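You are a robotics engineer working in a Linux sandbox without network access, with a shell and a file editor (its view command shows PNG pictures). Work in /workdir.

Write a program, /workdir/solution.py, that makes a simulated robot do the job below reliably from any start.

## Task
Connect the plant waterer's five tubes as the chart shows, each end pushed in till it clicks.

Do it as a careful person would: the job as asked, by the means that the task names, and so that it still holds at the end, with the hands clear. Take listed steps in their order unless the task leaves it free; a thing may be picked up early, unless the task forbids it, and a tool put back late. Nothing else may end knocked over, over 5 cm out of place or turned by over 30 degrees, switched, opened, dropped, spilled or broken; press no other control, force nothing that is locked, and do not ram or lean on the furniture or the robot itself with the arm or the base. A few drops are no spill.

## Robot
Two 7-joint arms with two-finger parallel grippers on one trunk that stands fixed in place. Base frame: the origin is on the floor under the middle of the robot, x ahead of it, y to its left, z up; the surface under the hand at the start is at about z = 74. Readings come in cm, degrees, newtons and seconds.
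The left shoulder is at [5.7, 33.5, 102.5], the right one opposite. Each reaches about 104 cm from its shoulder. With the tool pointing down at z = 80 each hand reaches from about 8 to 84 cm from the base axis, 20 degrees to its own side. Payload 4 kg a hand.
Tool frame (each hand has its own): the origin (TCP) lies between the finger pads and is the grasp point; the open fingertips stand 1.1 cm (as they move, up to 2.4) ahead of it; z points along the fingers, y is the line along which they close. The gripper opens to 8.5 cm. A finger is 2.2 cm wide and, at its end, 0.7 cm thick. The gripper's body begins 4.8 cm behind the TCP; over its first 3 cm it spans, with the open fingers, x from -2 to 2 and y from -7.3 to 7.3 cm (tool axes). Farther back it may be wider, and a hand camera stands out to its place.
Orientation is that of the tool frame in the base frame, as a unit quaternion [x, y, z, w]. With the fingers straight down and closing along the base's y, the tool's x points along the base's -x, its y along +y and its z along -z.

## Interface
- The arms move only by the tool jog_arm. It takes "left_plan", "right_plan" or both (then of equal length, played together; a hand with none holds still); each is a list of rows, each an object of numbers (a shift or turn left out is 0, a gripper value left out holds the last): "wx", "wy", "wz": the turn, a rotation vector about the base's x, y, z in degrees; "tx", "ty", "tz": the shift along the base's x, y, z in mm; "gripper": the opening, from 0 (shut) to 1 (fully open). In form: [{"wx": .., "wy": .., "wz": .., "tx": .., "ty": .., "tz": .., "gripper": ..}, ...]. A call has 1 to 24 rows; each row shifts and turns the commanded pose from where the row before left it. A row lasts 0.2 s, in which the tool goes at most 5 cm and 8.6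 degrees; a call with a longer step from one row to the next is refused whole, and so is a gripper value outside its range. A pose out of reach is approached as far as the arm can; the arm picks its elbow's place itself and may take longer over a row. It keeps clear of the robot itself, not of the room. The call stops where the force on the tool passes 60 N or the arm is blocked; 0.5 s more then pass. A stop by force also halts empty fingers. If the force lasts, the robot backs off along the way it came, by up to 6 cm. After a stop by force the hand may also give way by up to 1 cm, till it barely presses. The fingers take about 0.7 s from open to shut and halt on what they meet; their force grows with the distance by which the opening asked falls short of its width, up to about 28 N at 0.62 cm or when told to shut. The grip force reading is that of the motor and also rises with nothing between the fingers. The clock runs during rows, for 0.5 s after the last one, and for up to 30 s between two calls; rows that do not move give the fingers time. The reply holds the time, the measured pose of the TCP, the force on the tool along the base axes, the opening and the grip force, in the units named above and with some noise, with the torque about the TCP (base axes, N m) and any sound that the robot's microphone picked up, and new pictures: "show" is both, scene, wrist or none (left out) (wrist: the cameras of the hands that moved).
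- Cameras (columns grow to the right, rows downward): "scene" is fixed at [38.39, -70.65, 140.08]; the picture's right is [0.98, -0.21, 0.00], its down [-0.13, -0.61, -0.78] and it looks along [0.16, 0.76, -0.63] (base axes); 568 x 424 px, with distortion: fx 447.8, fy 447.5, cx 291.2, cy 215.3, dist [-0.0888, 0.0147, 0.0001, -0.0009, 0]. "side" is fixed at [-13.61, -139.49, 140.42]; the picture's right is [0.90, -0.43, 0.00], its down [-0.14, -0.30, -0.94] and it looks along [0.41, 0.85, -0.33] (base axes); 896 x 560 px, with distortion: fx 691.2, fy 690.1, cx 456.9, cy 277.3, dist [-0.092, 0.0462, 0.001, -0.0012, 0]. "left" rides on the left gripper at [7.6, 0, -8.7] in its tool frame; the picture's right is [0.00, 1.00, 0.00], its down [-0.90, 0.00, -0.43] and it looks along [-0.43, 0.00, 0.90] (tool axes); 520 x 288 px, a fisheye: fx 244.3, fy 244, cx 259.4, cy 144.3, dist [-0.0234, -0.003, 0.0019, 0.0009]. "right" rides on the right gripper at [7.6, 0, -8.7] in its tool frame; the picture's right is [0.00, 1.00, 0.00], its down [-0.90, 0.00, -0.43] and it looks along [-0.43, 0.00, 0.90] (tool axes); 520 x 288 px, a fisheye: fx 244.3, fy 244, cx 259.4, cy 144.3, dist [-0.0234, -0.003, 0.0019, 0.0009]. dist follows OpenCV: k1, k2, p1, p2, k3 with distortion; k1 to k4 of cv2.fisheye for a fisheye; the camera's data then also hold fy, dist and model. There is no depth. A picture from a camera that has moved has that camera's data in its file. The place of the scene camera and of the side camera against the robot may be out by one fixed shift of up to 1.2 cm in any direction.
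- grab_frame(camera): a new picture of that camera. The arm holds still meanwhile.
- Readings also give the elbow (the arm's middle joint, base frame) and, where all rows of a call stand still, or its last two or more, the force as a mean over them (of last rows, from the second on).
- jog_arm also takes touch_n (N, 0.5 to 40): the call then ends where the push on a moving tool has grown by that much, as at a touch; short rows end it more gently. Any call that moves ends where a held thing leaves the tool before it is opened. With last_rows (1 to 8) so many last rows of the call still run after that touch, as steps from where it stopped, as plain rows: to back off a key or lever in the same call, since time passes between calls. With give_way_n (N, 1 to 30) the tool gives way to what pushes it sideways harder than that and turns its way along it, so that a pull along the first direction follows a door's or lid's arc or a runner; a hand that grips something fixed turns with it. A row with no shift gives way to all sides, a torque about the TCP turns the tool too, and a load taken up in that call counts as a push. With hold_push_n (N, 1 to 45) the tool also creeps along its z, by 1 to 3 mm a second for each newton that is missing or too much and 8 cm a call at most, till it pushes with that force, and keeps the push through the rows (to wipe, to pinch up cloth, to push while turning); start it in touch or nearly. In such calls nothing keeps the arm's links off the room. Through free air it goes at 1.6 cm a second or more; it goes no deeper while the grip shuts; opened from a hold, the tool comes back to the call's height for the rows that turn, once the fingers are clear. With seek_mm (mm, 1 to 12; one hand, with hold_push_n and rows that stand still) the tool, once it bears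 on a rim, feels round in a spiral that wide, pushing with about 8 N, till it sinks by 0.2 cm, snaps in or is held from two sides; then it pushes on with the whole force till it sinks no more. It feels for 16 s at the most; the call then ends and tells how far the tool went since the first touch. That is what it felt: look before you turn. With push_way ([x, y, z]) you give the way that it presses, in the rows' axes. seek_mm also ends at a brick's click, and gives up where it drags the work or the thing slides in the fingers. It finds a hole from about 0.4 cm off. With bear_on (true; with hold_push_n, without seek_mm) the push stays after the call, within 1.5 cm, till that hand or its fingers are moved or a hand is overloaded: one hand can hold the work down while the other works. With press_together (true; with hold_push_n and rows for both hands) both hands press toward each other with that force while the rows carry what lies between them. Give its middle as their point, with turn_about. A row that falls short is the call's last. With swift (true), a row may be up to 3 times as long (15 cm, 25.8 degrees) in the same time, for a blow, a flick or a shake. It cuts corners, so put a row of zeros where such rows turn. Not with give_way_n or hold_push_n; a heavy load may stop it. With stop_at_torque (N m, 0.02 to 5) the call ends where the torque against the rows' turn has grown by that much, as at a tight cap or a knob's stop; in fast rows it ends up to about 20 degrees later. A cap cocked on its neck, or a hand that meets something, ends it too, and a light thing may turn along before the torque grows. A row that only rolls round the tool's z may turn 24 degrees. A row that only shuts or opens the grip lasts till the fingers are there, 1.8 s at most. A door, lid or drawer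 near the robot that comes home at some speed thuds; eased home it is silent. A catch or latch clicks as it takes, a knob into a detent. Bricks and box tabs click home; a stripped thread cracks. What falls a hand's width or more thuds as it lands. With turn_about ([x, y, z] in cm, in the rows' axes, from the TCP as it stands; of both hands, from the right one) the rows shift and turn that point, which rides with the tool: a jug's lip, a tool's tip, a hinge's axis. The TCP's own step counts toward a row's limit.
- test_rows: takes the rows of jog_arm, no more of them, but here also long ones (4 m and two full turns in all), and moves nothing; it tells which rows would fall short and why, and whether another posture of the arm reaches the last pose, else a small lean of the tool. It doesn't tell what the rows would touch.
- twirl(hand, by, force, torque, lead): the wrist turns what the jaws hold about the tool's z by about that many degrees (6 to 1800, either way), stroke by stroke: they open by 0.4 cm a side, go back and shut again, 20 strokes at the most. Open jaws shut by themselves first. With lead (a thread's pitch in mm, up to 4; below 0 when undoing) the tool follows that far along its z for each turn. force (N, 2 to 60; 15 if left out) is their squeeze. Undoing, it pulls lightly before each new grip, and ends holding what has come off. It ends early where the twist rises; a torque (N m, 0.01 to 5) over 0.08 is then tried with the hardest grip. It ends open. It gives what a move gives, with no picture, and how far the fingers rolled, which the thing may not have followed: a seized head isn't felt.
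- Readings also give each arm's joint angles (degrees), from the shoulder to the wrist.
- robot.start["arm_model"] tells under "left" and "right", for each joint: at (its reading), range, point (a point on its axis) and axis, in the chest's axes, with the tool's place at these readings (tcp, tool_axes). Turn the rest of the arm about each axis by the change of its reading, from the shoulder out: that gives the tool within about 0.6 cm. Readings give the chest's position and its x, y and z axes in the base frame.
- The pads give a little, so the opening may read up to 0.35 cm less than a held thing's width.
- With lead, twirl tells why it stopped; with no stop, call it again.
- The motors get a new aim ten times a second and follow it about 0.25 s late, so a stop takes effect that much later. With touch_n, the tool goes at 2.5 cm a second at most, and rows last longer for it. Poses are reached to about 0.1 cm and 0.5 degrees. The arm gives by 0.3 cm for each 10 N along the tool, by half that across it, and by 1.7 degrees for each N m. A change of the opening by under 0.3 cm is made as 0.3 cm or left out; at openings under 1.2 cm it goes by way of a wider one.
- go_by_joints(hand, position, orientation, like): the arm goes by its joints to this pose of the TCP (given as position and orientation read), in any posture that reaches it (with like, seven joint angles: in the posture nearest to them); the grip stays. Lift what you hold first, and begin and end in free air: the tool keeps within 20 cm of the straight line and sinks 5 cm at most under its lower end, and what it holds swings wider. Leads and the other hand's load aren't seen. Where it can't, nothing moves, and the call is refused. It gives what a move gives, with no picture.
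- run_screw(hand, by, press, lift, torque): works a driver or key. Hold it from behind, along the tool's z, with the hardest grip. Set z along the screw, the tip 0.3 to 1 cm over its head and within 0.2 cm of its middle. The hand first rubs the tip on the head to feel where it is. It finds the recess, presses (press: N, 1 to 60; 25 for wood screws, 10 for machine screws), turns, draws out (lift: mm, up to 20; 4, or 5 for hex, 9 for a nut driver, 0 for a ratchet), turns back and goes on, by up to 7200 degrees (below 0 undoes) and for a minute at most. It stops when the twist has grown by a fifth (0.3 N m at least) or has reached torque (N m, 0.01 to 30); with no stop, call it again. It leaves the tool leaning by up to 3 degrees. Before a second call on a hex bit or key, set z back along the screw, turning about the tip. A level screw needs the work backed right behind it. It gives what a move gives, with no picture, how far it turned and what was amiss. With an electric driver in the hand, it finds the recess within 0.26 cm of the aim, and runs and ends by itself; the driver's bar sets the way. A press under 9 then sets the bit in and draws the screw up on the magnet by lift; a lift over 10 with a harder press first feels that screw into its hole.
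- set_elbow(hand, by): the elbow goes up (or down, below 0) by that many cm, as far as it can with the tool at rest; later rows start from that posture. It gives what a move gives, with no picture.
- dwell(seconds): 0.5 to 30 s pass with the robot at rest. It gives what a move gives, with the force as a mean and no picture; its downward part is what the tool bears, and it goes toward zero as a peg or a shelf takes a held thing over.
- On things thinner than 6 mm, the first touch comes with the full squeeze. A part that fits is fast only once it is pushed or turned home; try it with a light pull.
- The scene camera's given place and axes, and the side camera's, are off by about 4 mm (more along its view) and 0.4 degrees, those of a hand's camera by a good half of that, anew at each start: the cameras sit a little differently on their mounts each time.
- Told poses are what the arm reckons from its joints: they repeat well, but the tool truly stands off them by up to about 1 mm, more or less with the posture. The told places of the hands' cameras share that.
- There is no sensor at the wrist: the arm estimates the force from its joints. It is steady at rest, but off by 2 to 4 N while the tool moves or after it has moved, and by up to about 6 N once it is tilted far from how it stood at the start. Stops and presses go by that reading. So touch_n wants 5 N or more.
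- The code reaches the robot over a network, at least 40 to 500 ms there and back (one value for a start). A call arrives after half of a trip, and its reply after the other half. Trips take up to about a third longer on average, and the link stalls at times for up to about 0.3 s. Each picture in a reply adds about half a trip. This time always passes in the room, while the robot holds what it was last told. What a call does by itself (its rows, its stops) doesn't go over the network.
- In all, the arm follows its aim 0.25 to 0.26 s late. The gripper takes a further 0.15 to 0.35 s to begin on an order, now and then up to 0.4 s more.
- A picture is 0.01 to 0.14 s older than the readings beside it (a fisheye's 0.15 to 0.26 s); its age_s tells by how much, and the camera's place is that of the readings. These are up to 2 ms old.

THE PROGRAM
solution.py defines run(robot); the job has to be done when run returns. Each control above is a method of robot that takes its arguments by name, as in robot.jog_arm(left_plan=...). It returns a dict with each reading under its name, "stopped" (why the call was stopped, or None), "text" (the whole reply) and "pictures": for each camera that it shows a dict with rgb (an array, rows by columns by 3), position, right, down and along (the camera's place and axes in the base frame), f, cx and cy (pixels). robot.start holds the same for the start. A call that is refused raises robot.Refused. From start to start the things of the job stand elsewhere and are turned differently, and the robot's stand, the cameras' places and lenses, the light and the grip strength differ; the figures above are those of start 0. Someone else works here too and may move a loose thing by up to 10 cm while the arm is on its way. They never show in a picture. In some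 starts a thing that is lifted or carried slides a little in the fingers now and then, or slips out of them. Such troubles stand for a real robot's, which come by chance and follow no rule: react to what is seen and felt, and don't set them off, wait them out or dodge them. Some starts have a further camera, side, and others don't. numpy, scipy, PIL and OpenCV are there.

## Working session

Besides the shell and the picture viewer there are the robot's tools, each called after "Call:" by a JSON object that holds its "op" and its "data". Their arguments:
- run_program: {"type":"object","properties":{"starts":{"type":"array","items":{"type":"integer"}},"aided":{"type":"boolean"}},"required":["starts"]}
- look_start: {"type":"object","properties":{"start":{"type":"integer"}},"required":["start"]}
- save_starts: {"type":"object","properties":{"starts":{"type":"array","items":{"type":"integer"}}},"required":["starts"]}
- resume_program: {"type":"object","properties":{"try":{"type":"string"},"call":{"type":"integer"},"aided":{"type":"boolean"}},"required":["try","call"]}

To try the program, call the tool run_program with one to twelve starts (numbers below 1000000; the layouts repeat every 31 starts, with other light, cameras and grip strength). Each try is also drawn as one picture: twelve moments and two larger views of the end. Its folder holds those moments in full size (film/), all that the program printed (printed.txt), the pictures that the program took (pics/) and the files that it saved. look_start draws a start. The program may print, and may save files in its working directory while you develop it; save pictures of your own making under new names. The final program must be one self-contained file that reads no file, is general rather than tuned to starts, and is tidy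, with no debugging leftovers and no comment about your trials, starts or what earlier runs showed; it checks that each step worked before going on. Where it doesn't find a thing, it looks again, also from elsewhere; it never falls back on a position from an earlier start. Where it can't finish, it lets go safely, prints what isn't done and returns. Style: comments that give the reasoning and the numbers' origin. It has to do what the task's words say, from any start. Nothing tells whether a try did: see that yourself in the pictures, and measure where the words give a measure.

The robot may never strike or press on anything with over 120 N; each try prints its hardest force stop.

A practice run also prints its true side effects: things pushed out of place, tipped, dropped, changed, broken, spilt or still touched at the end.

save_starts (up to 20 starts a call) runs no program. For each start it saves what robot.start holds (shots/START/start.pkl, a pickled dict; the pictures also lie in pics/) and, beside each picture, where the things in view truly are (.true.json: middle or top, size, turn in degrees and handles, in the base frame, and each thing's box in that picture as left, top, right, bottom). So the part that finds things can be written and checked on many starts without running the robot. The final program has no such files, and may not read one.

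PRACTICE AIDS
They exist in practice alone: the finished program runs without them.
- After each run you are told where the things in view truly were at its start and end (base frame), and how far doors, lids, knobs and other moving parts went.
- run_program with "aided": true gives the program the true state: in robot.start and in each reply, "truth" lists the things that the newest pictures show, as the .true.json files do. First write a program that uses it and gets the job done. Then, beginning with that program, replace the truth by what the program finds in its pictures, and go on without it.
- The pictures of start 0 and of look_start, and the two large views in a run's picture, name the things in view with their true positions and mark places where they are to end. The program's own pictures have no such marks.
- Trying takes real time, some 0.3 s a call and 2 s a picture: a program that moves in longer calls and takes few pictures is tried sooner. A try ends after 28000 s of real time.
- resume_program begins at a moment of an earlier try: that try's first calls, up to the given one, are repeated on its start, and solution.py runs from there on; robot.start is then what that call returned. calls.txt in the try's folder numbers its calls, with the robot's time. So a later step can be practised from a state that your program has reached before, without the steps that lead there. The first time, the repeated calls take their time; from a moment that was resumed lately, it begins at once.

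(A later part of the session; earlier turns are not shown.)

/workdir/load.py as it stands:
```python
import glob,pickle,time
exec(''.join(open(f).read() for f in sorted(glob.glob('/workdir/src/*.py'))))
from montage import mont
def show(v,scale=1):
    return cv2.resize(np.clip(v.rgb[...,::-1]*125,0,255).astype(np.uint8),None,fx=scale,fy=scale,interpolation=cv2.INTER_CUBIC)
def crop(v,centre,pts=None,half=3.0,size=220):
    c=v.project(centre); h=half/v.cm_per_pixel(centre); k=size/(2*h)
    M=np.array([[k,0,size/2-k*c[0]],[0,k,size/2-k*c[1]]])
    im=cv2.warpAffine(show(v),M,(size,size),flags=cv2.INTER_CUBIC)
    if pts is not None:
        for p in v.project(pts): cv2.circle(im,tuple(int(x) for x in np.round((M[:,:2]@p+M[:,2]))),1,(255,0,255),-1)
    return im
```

```bash
cd /workdir && sed -n '1,400p' src/d_task.py
```

```text
# ---------------------------------------------------------------------------- the job

# The chart: each tube's port on the pump, the part and port at its far end, and the hand that
# serves the pump. The other hand comes from its own side, so the inner ports go first.
CHART = {"red": ("1", "trough", "ROCKET", "right"), "yellow": ("2", "trough", "PARSLEY", "right"),
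         "green": ("4", "trough", "OREGANO", "left"), "blue": ("3", "trough", "CHARD", "left"),
         "black": ("IN", "tank", "TANK", "right")}

LYING = TABLE + BARREL_R        # height of a plug on the table
ABOVE = 101.0                   # a TCP this high clears the finished tubes, which arch up to 97
LEVEL = np.array([heading(a) for a in range(0, 360, 10)])
PICK_OPENING = 2.8              # 0.7 cm to either side of a barrel, and still narrow among tubes
RELEASE = 2.2                   # frees a seated plug without reaching the plants 2 cm from it
# For pushing, the fingers cross the barrel at this angle: the tube then passes the hand's body,
# and the pads bear on a line long enough to keep the plug from tipping.
SLANT = 35.0
# The barrel's middle in that grip. It is 1.1 cm over the port when seated, and the pads' lowest
# corner is then 0.3 cm clear of the port.
HOLD = np.array([0.19, 0.0, 2.02])
# A port's funnel catches a spigot 0.25 cm off. These shifts (cm back toward the hand's camera,
# and sideways) are tried in turn; the camera's line of sight is the least certain direction.
SHIFTS = ((0, 0), (0.3, 0), (-0.3, 0), (0, 0.25), (0, -0.25), (0.55, 0), (-0.55, 0))
# Points on the outside of a hand at PICK_OPENING, in the tool's frame: the corners of fingers,
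# links and body (z, half sizes along x and y), and the camera.
HAND = np.array([[x * wide, y * long, z] for z, wide, long in
                 ((0, 1.1, 2.3), (-2.2, 1.4, 4.6), (-4.3, 1.9, 5.6), (-6.4, 2, 6.6), (-9, 2, 6.6), (-9, 3.8, 3))
                 for x in (1, -1) for y in (1, -1)] + [[9.5, y, -7.5] for y in (2.5, -2.5)])


def shifted(pose, offset):
    """The pose moved along its own axes."""
    return pose[0] + pose[1] @ offset, pose[1]


def raised(pose, height):
    return np.r_[pose[0][:2], height], pose[1]


def slant_pose(plug, out, slant=SLANT, hold=HOLD):
    """The hand on a plug, coming from the side out, with its fingers slanting toward the spigot."""
    out = unit(out - out @ plug.axis * plug.axis)
    cos, sin = np.cos(np.radians(slant)), np.sin(np.radians(slant))
    x, z = sin * plug.axis + cos * out, cos * plug.axis - sin * out
    axes = np.column_stack([x, np.cross(z, x), z])
    return plug.place - axes @ hold, axes


def grasps(plug):
    """The ways to pick up a plug, as (slant, pose). Square across it is best. Leaning back over
    the tube keeps the hand's wide links off tall things beside the plug."""
    if plug.axis[2] < -0.7:         # it hangs or stands on its spigot
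        return [(SLANT, slant_pose(plug, heading(a))) for a in range(90, 271, 30)]
    # The shut fingertips are at z = 2.37 and stay 0.2 cm or more over what the plug lies on.
    place, axes = slant_pose(plug, Z, 90, np.array([0, 0, 2.0]))
    found = [(90, (place, axes * [-1, -1, 1]))]
    for slant, ahead in ((55, 0.4), (45, 0.45), (35, 0.3)):
        cos, sin = np.cos(np.radians(slant)), np.sin(np.radians(slant))
        hold = [-1.1, 0, 2.37] + 0.5 * np.array([cos, 0, -sin]) + ahead * np.array([sin, 0, cos])
        found.append((slant, slant_pose(plug, Z, slant, hold)))
    return found


def slant_of(held):
    """The angle from the fingers to a held plug's spigot; above 0 toward the camera."""
    return float(np.degrees(np.arctan2(held.axis[0], held.axis[2])))


class Job(Rig):
    """A tube is lifted by one plug, so that the other hangs spigot down. The free hand takes that
    one in the grip for pushing; then the first plug is let hang and taken likewise. Both hands
    carry the plugs to their ports and push them home, the pump's first.

    What comes next always follows from what the hands hold, so the job goes on after a mishap.
    """

    def __init__(self, robot):
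        super().__init__(robot)
        self.parts = make_parts()
        self.todo = list(CHART)
        self.seated = {}            # by colour: the plug in the pump, while the other is still out
        self.tried = []             # grasps begun, as (place, slant), so as not to repeat a bad one
        self.misses = 0             # mishaps since the last step that worked
        self.choose(self.todo[0])

    def choose(self, colour):
        self.colour = colour
        self.near = self.left if CHART[colour][3] == "left" else self.right
        self.far = self.other(self.near)

    def home(self, arm):
        """The azimuth from which a hand takes a hanging plug. At right angles to each other the
        hands stay apart, and each is turned as it will be at its port."""
        return 180 - 5 * arm.side if arm is self.near else 92 * arm.side

    def holders(self):
        return [arm for arm in (self.near, self.far) if arm.held]

    def check_grips(self):
        """A barrel reads 1.35 to 1.41 cm between the pads."""
        for arm in self.holders():
            if not 1.2 < arm.opening < 1.6:
                arm.held = None
                raise Mishap(f"the {arm.name} hand has no hold of the plug")

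    def let_go(self, arm, opening):
        self.grip(arm, opening)
        arm.held = None

    def park(self, arm):
        self.travel(arm, (np.array([42, 27 * arm.side, 114.0]), tool_axes(self.home(arm), 20)), FULL_OPENING)

    # ------------------------------------------------------------------------ finding

    def survey(self):
        """Finds each camera's place on its hand, and the pump, the trough and the tank."""
        shots = {arm: [] for arm in self.arms}
        for x, tilt in ((38, 0), (45, 22)):
            for arm in self.arms:
                self.travel(arm, (np.array([x, 16 * arm.side, 109.0]), tool_axes(180, tilt)), FULL_OPENING)
                shots[arm].append((self.bare_look(arm), arm.pose))
                arm.grey = shots[arm][0][0].grey
        views = []
        for arm in self.arms:
            arm.mount, share = find_mount(*zip(*shots[arm]))
            dbg('mount', arm.mount, share)
            for view, (place, axes) in shots[arm]:
                view.eye += axes @ arm.mount
                for corners in finger_bodies(FULL_OPENING):
                    view.hide(place + corners @ axes.T)
                views.append(view)
        for x, y in ((50, 14), (36, 20), (56, 22)):
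            if self.find_parts(views):
                return
            for arm in self.arms:
                self.travel(arm, (np.array([x, y * arm.side, 112.0]), tool_axes(180, 12)))
                views.append(self.look(arm))
        raise Mishap("the pump, the trough or the tank isn't in sight")

    def find_parts(self, views):
        """The pump stands within reach of both hands, and the others within a tube's length of it."""
        pump = self.parts["pump"]
        for name, low, high in (("pump", (25, -25), (65, 25)), ("trough", (4, -20), (26, 12)), ("tank", (0, 8), (28, 38))):
            part, origin = self.parts[name], np.zeros(2) if name == "pump" else pump.place[:2]
            score, part.place, part.yaw = part.match(views, origin + low, origin + high)
            dbg(name, score, part.place, part.yaw)
            if score < 0.55:
                return False
        return True

    def recheck(self, part, view):
        """Follows a part that has been moved: it then matches clearly better somewhere else."""
        spot = part.place[:2]
        there = part.match([view], spot - 1.2, spot + 1.2, part.yaw + np.array([-3, 0, 3]))[0]
        score, place, yaw = part.match([view], spot - 12, spot + 12)
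        dbg('recheck', there, score, place - part.place, yaw - part.yaw)
        if score > max(there + 0.08, 0.45):
            part.place, part.yaw = place, yaw

    def loose_plugs(self, views, colour, places, axes):
        seated = self.seated.get(colour)
        return [plug for plug in find_plugs(views, colour, places, axes, 3)
                if plug.score > 0.55 and max(tail_score(view, colour, plug) for view in views) > 0.6
                and not (seated and dist(plug.place, seated.place) < 2)]

    def next_tube(self):
        """Looks over the table for the next tube, and gives one of its plugs. A tube that lies
        on others goes before them."""
        first = self.right if self.todo[0] in ("red", "yellow") else self.left
        colours = [self.colour] if self.colour in self.seated and self.colour in self.todo else self.todo
        pump = self.parts["pump"].place * [1, 1, 0]
        for arm in (first, self.other(first)):
            self.park(self.other(arm))
            views = []
            for x, y in ((-6, 22), (0, 12)):
                self.travel(arm, (pump + [x, y * arm.side, ABOVE + 3], tool_axes(180)), PICK_OPENING)
                views.append(self.look(arm))
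                places = grid(pump + [-NEAR_EDGE, 22 * arm.side - 24, LYING], pump + [22, 22 * arm.side + 24, LYING], 0.15)
                found = {c: self.loose_plugs(views[-1:], c, places, LEVEL) for c in colours}
                if plug := self.topmost(views[-1], found, places.reshape(-1, 3)):
                    return plug
            # None lies flat on the table, so both pictures are searched in depth.
            places = grid(pump + [-NEAR_EDGE, 14 * arm.side - 22, LYING], pump + [22, 14 * arm.side + 22, 88], 0.3)
            for colour in colours:
                for plug in self.loose_plugs(views, colour, places, directions(-Z, 125, 15)):
                    self.choose(colour)
                    return plug
        raise Mishap("no loose plug is in sight")

    def topmost(self, view, found, places):
        found = {c: plugs[0] for c, plugs in found.items() if plugs and plugs[0].score > 0.65}
        if not found:
            return None
        under = {c: lies_under(view, c, [o for o in found if o != c], places - 0.3 * Z) for c in found}
        dbg('found', {c: (found[c].place[:2], round(found[c].score, 2), round(under[c], 2)) for c in found})
        self.choose(min(found, key=lambda c: max(under[c], 0.45)))
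        return found[self.colour]

    # ------------------------------------------------------------------------ taking

    def best_grasp(self, arm, views, plugs):
        """The plug, slant and pose that leave the hand most room."""
        options = []
        for plug in plugs:
            for slant, (place, axes) in grasps(plug):
                lean = angle_between(-Z, axes[:, 2])
                # A tube that is fast in the pump can't hang, so its grip has to do for the push.
                if lean > 50 or self.colour in self.seated and slant > 45:
                    continue
                points = place + HAND @ axes.T
                cost = (np.min([clutter(view, points, self.parts) for view in views], axis=0).sum()
                        + sum(ramp(part.gap(points), 1.3, -1.3).sum() for part in self.parts.values())
                        + 3 * min(crowding(view, plug) for view in views) + 2 * max(0.9 - plug.score, 0)
                        + 0.02 * lean + 2 * sum(dist(spot, plug.place) < 2 and s == slant for spot, s in self.tried))
                options.append((cost, plug, slant, (place, axes)))
        dbg('grasps', [(o[1].place[:2].round(), o[2], round(float(o[0]), 1)) for o in options])
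        for _, plug, slant, pose in sorted(options, key=lambda option: option[0]):
            if arm.reaches(shifted(pose, [0, 0, -7])):
                return plug, slant, pose
        raise Mishap("no plug lies there within reach")

    def settle(self, views, plug):
        """Fits a plug; the table gives the height of one that lies on it better than the pictures."""
        fitted = refine_plug(views, self.colour, plug)
        if fitted.place[2] < LYING + 0.3:
            fitted = refine_plug(views, self.colour, Plug([*fitted.place[:2], LYING], fitted.axis), (0.6, 0.6, 0.03))
        return Plug(fitted.place, fitted.axis, plug.score)

    def pick_up(self, seen):
        tethered = self.colour in self.seated
        arm = self.far if tethered else self.left if seen.place[1] > self.parts["pump"].place[1] else self.right
        self.park(self.other(arm))
        views = []
        for side in (5, -5):
            over = raised((seen.place, tool_axes(azimuth_of(-seen.axis))), ABOVE)
            self.travel(arm, shifted(over, [0, side, 0]), PICK_OPENING)
            views.append(self.look(arm))
        axes = directions(Z, 180, 11)
        axes = axes[abs(np.arcsin(axes[:, 2]) - np.arcsin(seen.axis[2])) < 0.45]
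        places = grid(np.maximum(seen.place - [7, 7, 1.5], [0, -99, LYING - 0.4]), seen.place + [7, 7, 1.6], 0.2)
        plugs = [self.settle(views, plug) for plug in self.loose_plugs(views, self.colour, places, axes)]
        plug, slant, pose = self.best_grasp(arm, views, plugs)
        self.tried.append((plug.place, slant))
        held = Plug((plug.place - pose[0]) @ pose[1], plug.axis @ pose[1])

        # A last look from near by tells that the plug is still there, and places it better.
        self.travel(arm, raised(shifted(pose, [0, 0, -7]), ABOVE))
        self.feel(arm, shifted(pose, [0, 0, -7]))
        views.append(self.look(arm))
        if not shows(views[-1], self.colour, plug):
            raise Mishap("the plug is no longer there")
        closer = self.settle(views, plug)
        dbg('near', slant, plug.place, closer.place, closer.axis, closer.score, 'true', true_near(self.colour, plug.place))
        self.feel(arm, (pose[0] + closer.place - plug.place, pose[1]), 1.0)
        self.grip(arm, 0)
        arm.held, arm.ready = held, tethered
        dbg('picked', state(arm), held.place, true_held(self.colour, arm))
        self.check_grips()
        self.move({arm: raised(arm.pose, arm.place[2] + 13 if tethered else ABOVE + 2)}, 3)
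        if not tethered:
            # High enough for the free plug to pass over the parts, and out of the other hand's way.
            spin = lean_and_spin(arm.axes)[1]
            self.travel(arm, (np.array([46, 21 * arm.side, 119.0]), tool_axes(spin, 10, 100 * arm.side)))
        self.check_grips()

    def hanging_pose(self, holder):
        """The holder's pose, the point around which the free plug then hangs, and the way from
        there back toward the holder.

        The offsets are those of the 31 cm tube under its own weight, as seen in pictures. The
        stations leave the free plug 5 cm over the finished tubes and both arms well within reach.
        """
        taker, slant = self.other(holder), slant_of(holder.held)
        if slant < 0:
            back = self.home(taker) - 90 * holder.side
            below = np.array([50, 0, 102.5]) if taker is self.far else np.array([52, 4 * holder.side, 102.5])
            return (below + 9.2 * heading(back) + 18.8 * Z, tool_axes(back + 180, 30, back)), below, back
        back = self.home(holder) + 10 * np.sign(wrap(self.home(taker) - self.home(holder)))
        below = np.array([47, -2 * taker.side, 102.5]) - 4.4 * heading(self.home(taker))
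        return (below + 7.6 * heading(back) + 15 * Z, tool_axes(back, slant - SLANT - 3)), below, back

    def take_hanging(self, arm):
        """The free hand takes the hanging plug in the grip for pushing."""
        holder, out, views = self.other(arm), heading(self.home(arm)), []
        pose, below, back = self.hanging_pose(holder)
        if dist(pose[0], holder.place) > 1:
            self.travel(holder, pose)
        self.check_grips()
        afar = below + 10.8 * out + 10 * Z, tool_axes(self.home(arm), SLANT)
        self.travel(arm, shifted(afar, [0, 4, 0]), FULL_OPENING)
        self.wait(2.0)              # the plug stops swinging
        views.append(self.look(arm))
        self.move({arm: shifted(afar, [0, -4, 0])})
        views.append(self.look(arm))
        dbg('viewed', state(*self.arms), true_held(self.colour, holder))
        self.check_grips()
        wider = 1.6 if self.misses else 1.0
        box = wider * (4.5 + 3 * abs(out))
        plugs = find_plugs(views, self.colour, grid(below - box, below + box, 0.22),
                           directions(0.32 * heading(back) - Z, 25 * wider, 8), 1)
        if not plugs:
            raise Mishap("the hanging plug isn't in sight")
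        plug = refine_plug(views, self.colour, plugs[0])
        dbg('hanging', below, plugs[0].score, plug.place, plug.axis, plug.score, 'true', true_near(self.colour, plug.place))

        # Two more pictures from near by, and a last one with the plug between the fingers.
        for side in (-3.8, 3.8):
            self.feel(arm, shifted(slant_pose(plug, out), [0, side, -6.5]))
            views.append(self.look(arm))
        plug = refine_plug(views, self.colour, plug)
        dbg('close', plug.place, plug.axis, plug.score, 'true', true_near(self.colour, plug.place) - plug.place)
        if plug.score < 0.6 or not shows(views[-1], self.colour, plug):
            raise Mishap("the hanging plug has moved")
        self.move({arm: shifted(slant_pose(plug, out), [0, 0, -5])}, opening={arm: 4.0})
        self.move({arm: slant_pose(plug, out)}, 1.5)
        views.append(self.look(arm))
        if not shows(views[-1], self.colour, plug):
            raise Mishap("the hanging plug isn't between the fingers")
        held = arm.to_tool(refine_plug(views, self.colour, plug))
        self.grip(arm, 0)
        arm.held, arm.ready = Plug(held.place * [1, 0, 1], held.axis * [1, 0, 1]), True     # the pads centre it
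        dbg('took', state(arm), arm.held.place, 'true', true_held(self.colour, arm))
        self.check_grips()

    def let_hang(self, arm):
        """Lets this hand's plug hang from the other hand, from close by so that it swings little."""
        holder, out = self.other(arm), heading(self.home(arm))
        pose, below, _ = self.hanging_pose(holder)
        self.move({holder: pose, arm: (below + 11.5 * out + 5 * Z, arm.axes)}, 2)
        dbg('swap', state(*self.arms), true_held(self.colour, holder))
        self.check_grips()
        self.let_go(arm, FULL_OPENING)
        self.move({arm: (below + 16 * out + 12 * Z + (8 * arm.side * Y if arm is self.near else 0), arm.axes)})

    def lay_down(self, arm):
        """Puts the held plug on the table beside the pump. A loose tube then runs away from the
        table's edge, and one that is fast in the pump arches back from a plug that points ahead."""
        tethered, pump = self.colour in self.seated, self.parts["pump"].place * [1, 1, 0]
        spot = pump + [2 if tethered else -8, 19 * arm.side, 0]
        axes = tool_axes(180 * ((slant_of(arm.held) > 0) != tethered))
        self.travel(arm, (spot + (92 if tethered else 119) * Z, axes))
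        self.feel(arm, (spot + (LYING + 3) * Z, axes), must_arrive=False)
        self.let_go(arm, PICK_OPENING)

    # ------------------------------------------------------------------------ plugging in

    def target(self, arm):
        inlet, part, outlet, _ = CHART[self.colour]
        return (self.parts["pump"], inlet) if arm is self.near else (self.parts[part], outlet)

    def port(self, arm):
        part, name = self.target(arm)
        return part.port(name)

    def approach(self, arm):
        """The azimuth toward which a hand leans at its port. At the trough it is 22 degrees off
        the row, which keeps the far finger off the plant behind the port."""
        part = self.target(arm)[0]
        if arm is self.near:
            return 180 + part.yaw
        return part.yaw + 112 * arm.side if part is self.parts["trough"] else 95 * arm.side

    def over_port(self, arm, height, back=0.0, side=0.0):
        """The pose that holds the plug upright with its spigot so high over the port."""
        azimuth = self.approach(arm)
        axes = tool_axes(azimuth, slant_of(arm.held))
        tip = self.port(arm) + height * Z + back * heading(azimuth) + side * heading(azimuth + 90)
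        return tip - axes @ arm.held.tip, axes

    def find_ports(self, arms):
        """Carries the plugs toward their ports, and finds these and the plugs in pictures on the way."""
        first, top = arms[0], 100 if len(arms) == 2 else 94
        poses = {arm: self.over_port(arm, top - self.port(arm)[2], 2.5) for arm in arms}
        # Nearly upright, a hand sees the parts whole, which tells one port from the next.
        poses[first] = poses[first][0] + 3 * Z, tool_axes(self.approach(first), 15)
        self.move(poses, 2, may_unwind=len(arms) == 1)
        self.check_grips()
        view = self.look(first)
        for arm in arms:
            self.recheck(self.target(arm)[0], view)
        dbg('over', state(*self.arms), *[true_held(self.colour, a) for a in self.arms])
        self.move({arm: self.over_port(arm, top - self.port(arm)[2], 2.5) for arm in arms}, 2)
        shots = {arm: [] for arm in arms}
        for height, side in ((10, 0), (4.5, 3.5), (4.5, -3.5)):
            self.move({arm: self.over_port(arm, height, 2.5, side) for arm in arms}, 2)
            self.check_grips()
            for arm in arms:
                shots[arm].append((self.look(arm), arm.to_room(arm.held)))
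        for arm in arms:
            views, plugs = zip(*shots[arm])
            place, share = find_port(views, self.port(arm), 1.5)
            slide = slide_of(views, self.colour, plugs)
            dbg('port', self.port(arm), place, share, 'slide', slide)
            if share < 0.45:
                raise Mishap("a port isn't where it should be")
            part = self.target(arm)[0]
            part.place = part.place + (place - self.port(arm)) * [1, 1, 0]
            if abs(slide) > 0.3:    # less is within the measure's scatter
                arm.held = Plug(arm.held.place + slide * arm.held.axis, arm.held.axis)
```

```bash
cd /workdir && sed -n '401,900p' src/d_task.py; cat dev.py; cat mk.sh pr.sh
```

```text
            if not -0.35 < slide < 0.6 and len(arms) == 2:
                arm.ready = False
                raise Mishap(f"the plug has slid in the {arm.name} hand")

    def push_home(self, arm):
        """Pushes till the plug clicks, which takes some 16 N. The call ends at 22 N and then eases
        off. A plug that bears on the rim or jams aslant is lifted a little and shifted."""
        clicks = self.clicks
        for back, side in SHIFTS:
            height = min(arm.to_room(arm.held).tip[2] - self.port(arm)[2] + 0.25, 0.3)
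            if back or side:
                self.move({arm: self.over_port(arm, height, back, side)}, 0.5, must_arrive=False)
            if self.clicks == clicks:
                self.jog({arm: [{"tz": -2.0}] * 14}, touch_n=22)
            dbg('pushed', arm.name, (back, side), arm.to_room(arm.held).tip - self.port(arm), arm.force, arm.opening, self.clicks - clicks, true_held(self.colour, arm))
            if self.clicks > clicks:
                return
            self.check_grips()
        arm.ready = self.colour in self.seated      # if it can, it takes the plug anew
        raise Mishap("the plug didn't click")

    def plug_in(self):
        arms = self.holders()
        self.find_ports(arms)
        for height, back, speed in ((4.0, 2.5, 2), (3.5, 0, 2), (0.4, 0, 1)):
            self.move({arm: self.over_port(arm, height, back) for arm in arms}, speed)
        dbg('hover', state(*self.arms), *[true_held(self.colour, a) for a in self.arms])
        self.check_grips()
        for arm in arms:
            self.push_home(arm)
            self.let_go(arm, RELEASE)
            self.seated.setdefault(self.colour, Plug(self.port(arm) + 1.1 * Z, -Z))
        self.todo.remove(self.colour)
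        dbg('DONE', self.colour)
        self.withdraw()

    # ------------------------------------------------------------------------ the whole

    def withdraw(self):
        """Takes the hands up and apart. An empty one first backs out the way it came."""
        empty = [arm for arm in self.arms if not arm.held]
        for arm in empty:
            if arm.opening < RELEASE - 0.3:
                self.grip(arm, PICK_OPENING)
        if backing := [arm for arm in empty if arm.place[2] < ABOVE or arm.opening < 8 and self.other(arm).held]:
            self.move({arm: shifted(arm.pose, [0, 0, -6]) for arm in backing}, 1.5, must_arrive=False)
        goals = {}
        for arm in self.arms:
            height = 94 if arm.held and self.colour in self.seated else ABOVE + 3
            if arm.place[2] < height:
                lean, spin = lean_and_spin(arm.axes)
                goals[arm] = raised((arm.place, tool_axes(spin, min(np.degrees(np.linalg.norm(lean)), 25))), height)
        if goals:
            self.move(goals, 3, must_arrive=False)
        if len(empty) == 2:
            self.move({arm: (np.array([44, 25 * arm.side, 112.0]), tool_axes(lean_and_spin(arm.axes)[1]))
                       for arm in self.arms}, may_unwind=True, must_arrive=False)
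        elif empty and self.colour in self.seated:
            self.park(empty[0])

    def step(self):
        holders = self.holders()
        if not holders:
            self.pick_up(self.next_tube())
        elif self.misses >= 3 or self.colour not in self.todo:      # begin this tube anew
            self.let_hang(holders[0]) if len(holders) == 2 else self.lay_down(holders[0])
            self.withdraw()
            if self.holders():
                return
        elif len(holders) == 1 and self.colour not in self.seated:
            self.take_hanging(self.other(holders[0]))
        elif not all(arm.ready for arm in holders):
            self.let_hang(next(arm for arm in holders if not arm.ready))
        else:
            self.plug_in()
        self.misses = 0

    def connect_all(self):
        """Gives the colours of the tubes that it couldn't connect."""
        mishaps, left_out, shaken = dict.fromkeys(CHART, 0), [], False
        while (self.todo or self.holders()) and sum(mishaps.values()) < 40:
            try:
                if shaken:
                    shaken = False
                    self.withdraw()
                self.step()
            except (Mishap, self.robot.Refused) as mishap:
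                colour = self.colour if self.colour in self.todo or not self.todo else self.todo[0]
                print(f"{colour} tube: {mishap}")
                dbg('MISHAP', mishap, state(*self.arms))
                shaken, self.misses = True, self.misses + 1
                mishaps[colour] += 1
                if mishaps[colour] >= 10 and colour in self.todo:
                    self.todo.remove(colour)
                    left_out.append(colour)
        return left_out + self.todo


def run(robot):
    job = Job(robot)
    try:
        job.survey()
    except Mishap as mishap:
        print(f"Not done, no tube is connected: {mishap}.")
        return
    left_out = job.connect_all()
    for arm in job.holders():
        job.let_go(arm, PICK_OPENING)
    if left_out:
        job.withdraw()
        print("Not done, these tubes aren't connected:", ", ".join(left_out))
    else:
        print("All five tubes are connected; each end clicked.")


import pickle, time as _time, traceback
class Spy:
    def __init__(s, robot):
        s._r=robot; s.start=robot.start; s.Refused=robot.Refused; s.log=[('start',{},robot.start)]; s.truth=robot.start.get('truth',[]); s.t=0; s.seen={}; s.watch(robot.start)
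    def __getattr__(s,n):
        f=getattr(s._r,n)
        def g(**k):
            r=f(**k); s.log.append((n,k,r)); s.truth=r.get('truth',s.truth); s.t=r.get('time_s',s.t)
            snd=[l for l in r['text'].split('\n') if not l.startswith(('left_','right_','chest','time_s','taken','stopped')) and 'joints allow' not in l]
            if n!='test_rows' and (r.get('stopped') or snd): print(f'   [{len(s.log)-1} {s.t}]',n,'stopped:',r.get('stopped'),'|',snd)
            s.watch(r)
            return r
        return g
    def watch(s,r):
        hands=[np.array(r[a+'_position']) for a in('left','right') if a+'_position' in r]
        for t in r.get('truth',[]):
            if 'connector' in t['name'] or 'centre' not in t: continue
            c=np.array(t['centre']); old=s.seen.setdefault(t['name'],[])
            if 'tube' in t['name'] and (c[2]>75.2 or old and old[0][2]>75.2): s.seen[t['name']]=[c]; continue
            if not old and 'tube' not in t['name']: print(f'   [{len(s.log)-1} {s.t}] NEW',t['name'],c)
            if old and min(dist(c,o) for o in old)>1.2:
                print(f'   [{len(s.log)-1} {s.t}] MOVED',t['name'],old[0],'->',c,'hands',*hands); old.clear()
            if not old or min(dist(c,o) for o in old)>1.2: old.append(c)
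    def ends(s,col): return [t for t in s.truth if t['name']==col+' tube connector']
    def save(s): pickle.dump(s.log,open('log.pkl','wb'))
np.set_printoptions(precision=2,suppress=True,linewidth=220)
SPY=None
def dbg(*a):
    print(f'[{len(SPY.log)-1} {SPY.t:.0f}s]',*[round(x,2) if isinstance(x,float) else x for x in a])
def true_near(col,p):
    E=SPY.ends(col)
    return np.array(min((e['centre'] for e in E),key=lambda c:dist(c,p))) if E else np.full(3,np.nan)
def true_held(col,arm): return (true_near(col,arm.place)-arm.place)@arm.axes
def state(*arms): return ' | '.join(f'{a.name[0]} {a.place} F{a.force} w{a.opening} q{a.joints.round().astype(int)}' for a in arms)
_run=run
def run(robot):
    global SPY
    SPY=spy=Spy(robot); t0=_time.time()
    try: _run(spy)
    except Exception: print(traceback.format_exc())
    finally: spy.save(); print('.'+' '*2950); print('real',round(_time.time()-t0),'sim',spy.t,'calls',len(spy.log)-1)
#!/bin/bash
cat src/*.py dev.py "$@" > solution.py; python3 -m py_compile solution.py
#!/bin/bash
# pr.sh RUN [grep pattern]
grep -v '^ *$' runs/$1/printed.txt | grep -E "${2:-.}" | cut -c1-${W:-250}
```

```bash
cd /workdir && ls; cat x2.py; cat t28.py; cat t34.py; cat t35.py
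```

```text
__pycache__
calls.py
dev.py
e1.py
e2.py
e3.py
e4.py
e5.py
e6.py
e7.py
e8.py
frames.py
kin.py
lib.py
load.py
mk.sh
montage.py
ortho.py
pics
pr.sh
replay.py
rod.py
runs
series.py
shots
solution.py
src
start0
t1.py
t10.py
t11.py
t12.py
t13.py
t14.py
t15.py
t16.py
t17.py
t18.py
t19.py
t2.py
t20.py
t21.py
t22.py
t23.py
t24.py
t25.py
t26.py
t27.py
t28.py
t29.py
t3.py
t30.py
t31.py
t32.py
t33.py
t34.py
t35.py
t36.py
t37.py
t38.py
t39.py
t4.py
t40.py
t5.py
t6.py
t7.py
t8.py
t9.py
tmp
truth.py
x1.py
x2.py
x3.py
import numpy as np
from scipy.spatial.transform import Rotation
np.set_printoptions(precision=2,suppress=True,linewidth=200)
def run(robot):
    S={'r':robot.start}
    def tip(a): r=S['r']; return np.array(r[a+'_position'])+Rotation.from_quat(r[a+'_orientation']).apply([1.39,0,3.74])
    def plug(a):
        t=min((t for t in S['r']['truth'] if 'connector' in t['name']),key=lambda t:np.linalg.norm(t['centre']-tip(a))); return t['centre'],t['tilt']
    def jog(a,d,n,**k):
        S['r']=robot.jog_arm(**{a+'_plan':[dict(zip(('tx','ty','tz'),map(float,10*np.array(d)/n)))]*n},**k); return S['r']
    def rep(a,o,*w):
        r=S['r']; print(*w,(tip(a)-o)@F,'F',np.array(r[a+'_contact_force']),plug(a),(r['stopped'] or '')[11:17],'SNAP'*('snap' in r['text']),r['time_s'])
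    for a in ('left','right'):
        o=tip(a)-[0,0,0.4]; b=Rotation.from_quat(S['r'][a+'_orientation']).apply([1,0,0])*[1,1,0]; b/=np.linalg.norm(b); F=np.column_stack([b,np.cross([0,0,1],b),[0,0,1]])
        print(a,plug(a))
        def at(e): jog(a,[0,0,o[2]+0.35-tip(a)[2]],2); jog(a,o+F@[*e,0.35]-tip(a),2)
        rad=(o-[5.7,33.5*(1 if a=='left' else -1),0])*[1,1,0]; rad/=np.linalg.norm(rad)
        def push(free,lean=0):
            row=lambda d: dict(zip(('tx','ty','tz'),map(float,d)))
            S['r']=robot.jog_arm(**{a+'_plan':[row([0,0,-1.5])]*free+[row(1.5*(lean*b-0.38*rad-[0,0,1]))]*18},touch_n=22)
        for e in ((-0.45,0),(0.1,0.5),(-0.3,0)):
            at(e); push(4); rep(a,o,'rim',e)
        at((-0.3,0)); jog(a,[0,0,-0.2*14],14,touch_n=22); rep(a,o,'rim plain')
        for e in ((-0.2,0),(0.1,0),(-0.4,0)):
            at(e); push(4); rep(a,o,'push',e)
            if (tip(a)-o)[2]<-0.45: break
        for lean in (0.5,-0.5,0.8):
            if 'snap' in S['r']['text']: break
            push(0,lean); rep(a,o,'lean',lean)
# per-view fits of a hanging plug against the truth
from load import *
import re,sys
np.set_printoptions(precision=2,suppress=True,linewidth=200)
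def views_of(run):
    log=pickle.load(open(f'runs/{run}/log.pkl','rb')); txt=open(f'runs/{run}/printed.txt').read()
    M=[np.array(m.split(),float) for m in re.findall(r'mount \[(.*?)\]',txt)]; mount=dict(zip(('left','right'),M))
    last=log[0][2]; grey={}; out={}
    for i,(n,k,r) in enumerate(log):
        if 'left_position' in r: last=r
        if n=='grab_frame':
            a=k['camera']; A=Rotation.from_quat(last[a+'_orientation']).as_matrix(); p=np.array(last[a+'_position'])
            if a not in grey: grey[a]=View(r['pictures'][a]).grey
            def make(r=r,a=a,A=A,p=p,w=last[a+'_width']):
                v=View(r['pictures'][a],grey[a],A@mount[a])
                for c in finger_bodies(w): v.hide(p+c@A.T)
                v.pose=(p,A); v.truth=r.get('truth',[]); v.hand=a; v.opening=w
                return v
            out[i]=make
    return log,txt,out
if __name__=='__main__':
    log,txt,V=views_of(sys.argv[1]); col=sys.argv[2]; ims=[]
    for i in eval(sys.argv[3]):
        if i not in V: continue
        v=V[i](); t=min((t for t in v.truth if t['name']==col+' tube connector'),key=lambda t:t['centre'][2]); c=np.array(t['centre'])
        ax=eval(sys.argv[4]); ray=unit(c-v.eye); F=np.column_stack([ray,unit(np.cross(ray,Z)),np.cross(ray,unit(np.cross(ray,Z)))])
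        p=refine_plug([v],col,Plug(c,ax),(0.02,1,1),0.1,F)
        print(i,c,t['tilt'],'off',(p.place-c)@F,p.score,'dist',dist(c,v.eye),'ray',ray)
        ims.append(crop(v,c,plug_outline(v,c,unit(ax))[0]))
    mont(ims,5,'tmp/a.png',['']*len(ims),1)
from t28 import *
log,txt,V=views_of(sys.argv[1]); j=int(sys.argv[2]); col=sys.argv[3]
vs=[V[i]() for i in sorted(V) if i<=j][-2:]
T=[t for t in vs[0].truth if t['name']==col+' tube connector']; c=np.array(T[0]['centre']); print([t['centre'] for t in T])
axes=directions(Z,180,11); axes=axes[abs(np.arcsin(axes[:,2]))<0.45]
for p in find_plugs(vs,col,grid(np.maximum(c-[7,7,1.5],[0,-99,LYING-0.4]),c+[7,7,1.6],0.2),axes,4): print(p.place,p.axis,round(p.score,2),[round(tail_score(v,col,p),2) for v in vs],refine_plug(vs,col,p).score)
mont([show(v) for v in vs],2,'tmp/a.png',['','',''],1.2)
# crops of the views around the true plugs of a colour: t35.py RUN:call:colour ...
from t28 import *
ims=[];L=[]
for a in sys.argv[1:]:
    run,j,col=a.split(':'); j=int(j)
    log,txt,V=views_of(run)
    ks=[i for i in sorted(V) if i<=j][-3:]
    for i in ks:
        v=V[i](); T=[np.array(t['centre']) for t in v.truth if t['name']==col+' tube connector']
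        c=np.mean(T,0) if T else np.array([45,0,74.7])
        ims.append(crop(v,c-[2,0,0],None,half=9,size=400)); L.append(f'{run[4:]} {i}')
mont(ims,3,'tmp/a.png',L,1)
```

```bash
cd /workdir && cat t40.py; cat x3.py; cat e8.py; ls runs runs/017 runs/017/* | head -80
```

```text
from t28 import *
D=pickle.load(open('tmp/takes.pkl','rb')); cur=None; out=[]
for d in D:
    if dist(d['close'],d['true'][3])>3: continue
    if cur!=d['run']: cur=d['run']; log,txt,V=views_of(cur)
    vs=[V[k]() for k in d['ks']]; col=d['col']; p0=Plug(d['far'],d['axis0']); A=vs[-1].pose[1]
    a=refine_plug(vs[:4],col,p0); a2=refine_plug(vs,col,a)
    f=find_plugs(vs[2:4],col,grid(p0.place-1.5,p0.place+1.5,0.15),directions(p0.axis,12,5),1)
    b=refine_plug(vs[2:4],col,f[0]); b2=refine_plug(vs[2:],col,b); c=refine_plug(vs,col,b)
    t=d['true'][3]; ax=A@[0.574,0,0.819]; F=np.column_stack([A@[0.819,0,-0.574],A[:,1],ax])
    out.append([np.r_[(p.place-t)@F,p.axis@F[:,:2]*57,p.score] for p in (a,a2,b,b2,c)])
    if b.score<0.85 or dist(b.place,t)>0.3: print(d['run'],d['i'],col,f[0].score,out[-1][0],out[-1][2])
out=np.array(out); np.save('tmp/t40.npy',out)
for k,n in enumerate(('all4','all5','near2','near3','all5 from near')):
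    print(n,'mean',out[:,k].mean(0),'sd',out[:,k].std(0),'max',abs(out[:,k,:3]).max(0),'min share',np.sort(out[:,k,5])[:4])
def _ca(s):
    for col in ('red','yellow','green','blue','black'):
        s.choose(col)
        for arm in (s.near,s.far):
            s.park(s.other(arm))
            axes=tool_axes(s.approach(arm),35); p=s.port(arm)+0.2*Z-axes@[-1.1,0,2.37]
            s.travel(arm,(p+18*Z,axes),0.001); s.move({arm:(p+1*Z,axes)},3); s.move({arm:(p-0.6*Z,axes)},0.5,must_arrive=False)
            rad=unit((p-arm.points[1])*[1,1,0]); F=np.column_stack([rad,np.cross(Z,rad),Z]); out=[]
            for d in ([0,0,0],[0,0,-0.8],[-0.3,0,0],[0.3,0,0],[0,0.3,0],[0,-0.3,0]):
                d=F@d*10/2; f0=arm.force.copy(); p0=arm.place.copy()
                s.jog({arm:[dict(tx=float(d[0]),ty=float(d[1]),tz=float(d[2]))]*2+[{}]*3}); out.append(np.r_[(arm.force-f0)@F,(arm.place-p0)@F])
            K=np.column_stack([(out[3][:3]-out[2][:3])/0.6,(out[4][:3]-out[5][:3])/0.6,-out[1][:3]/0.8])
            d=np.linalg.solve(K,Z); print(col,arm.name,'near' if arm is s.near else 'far','r',round(dist(p[:2],arm.points[1][:2])),'dF',out[1],'slope',d/-d[2],'Kdiag',np.diag(K),'slip',np.abs(np.array(out)[2:,3:5]).max().round(2),arm.joints.round())
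            s.move({arm:(p+18*Z,axes)},3,must_arrive=False)
    return []
Job.connect_all=_ca
_init=Job.__init__
def _i(s,r): _init(s,r); s.todo=['blue']; s.choose('blue')
Job.__init__=_i
runs:
003_start4
004_start2
005_start2
006_start13
006_start14
006_start19
006_start25
006_start3
006_start9
007_start0
007_start2
007_start6
008_start0
008_start2
008_start6
009_start2
010_start0
010_start14
010_start2
010_start6
011_start0
011_start14
011_start2
011_start5
011_start6
011_start8
012_start6
013_start6
014_start6
015_start0
015_start1
015_start10
015_start11
015_start12
015_start13
015_start15
015_start16
015_start2
015_start5
015_start6
015_start8
016_start39
017_start100
017_start101
017_start102
017_start103
017_start107
017_start112
017_start118
017_start121
017_start94
017_start96
017_start97
017_start98
018_start96
019_start96
020_start101
020_start97
021_start101
021_start97
022_start96ls: cannot access 'runs/017': No such file or directory
ls: cannot access 'runs/017/*': No such file or directory
```

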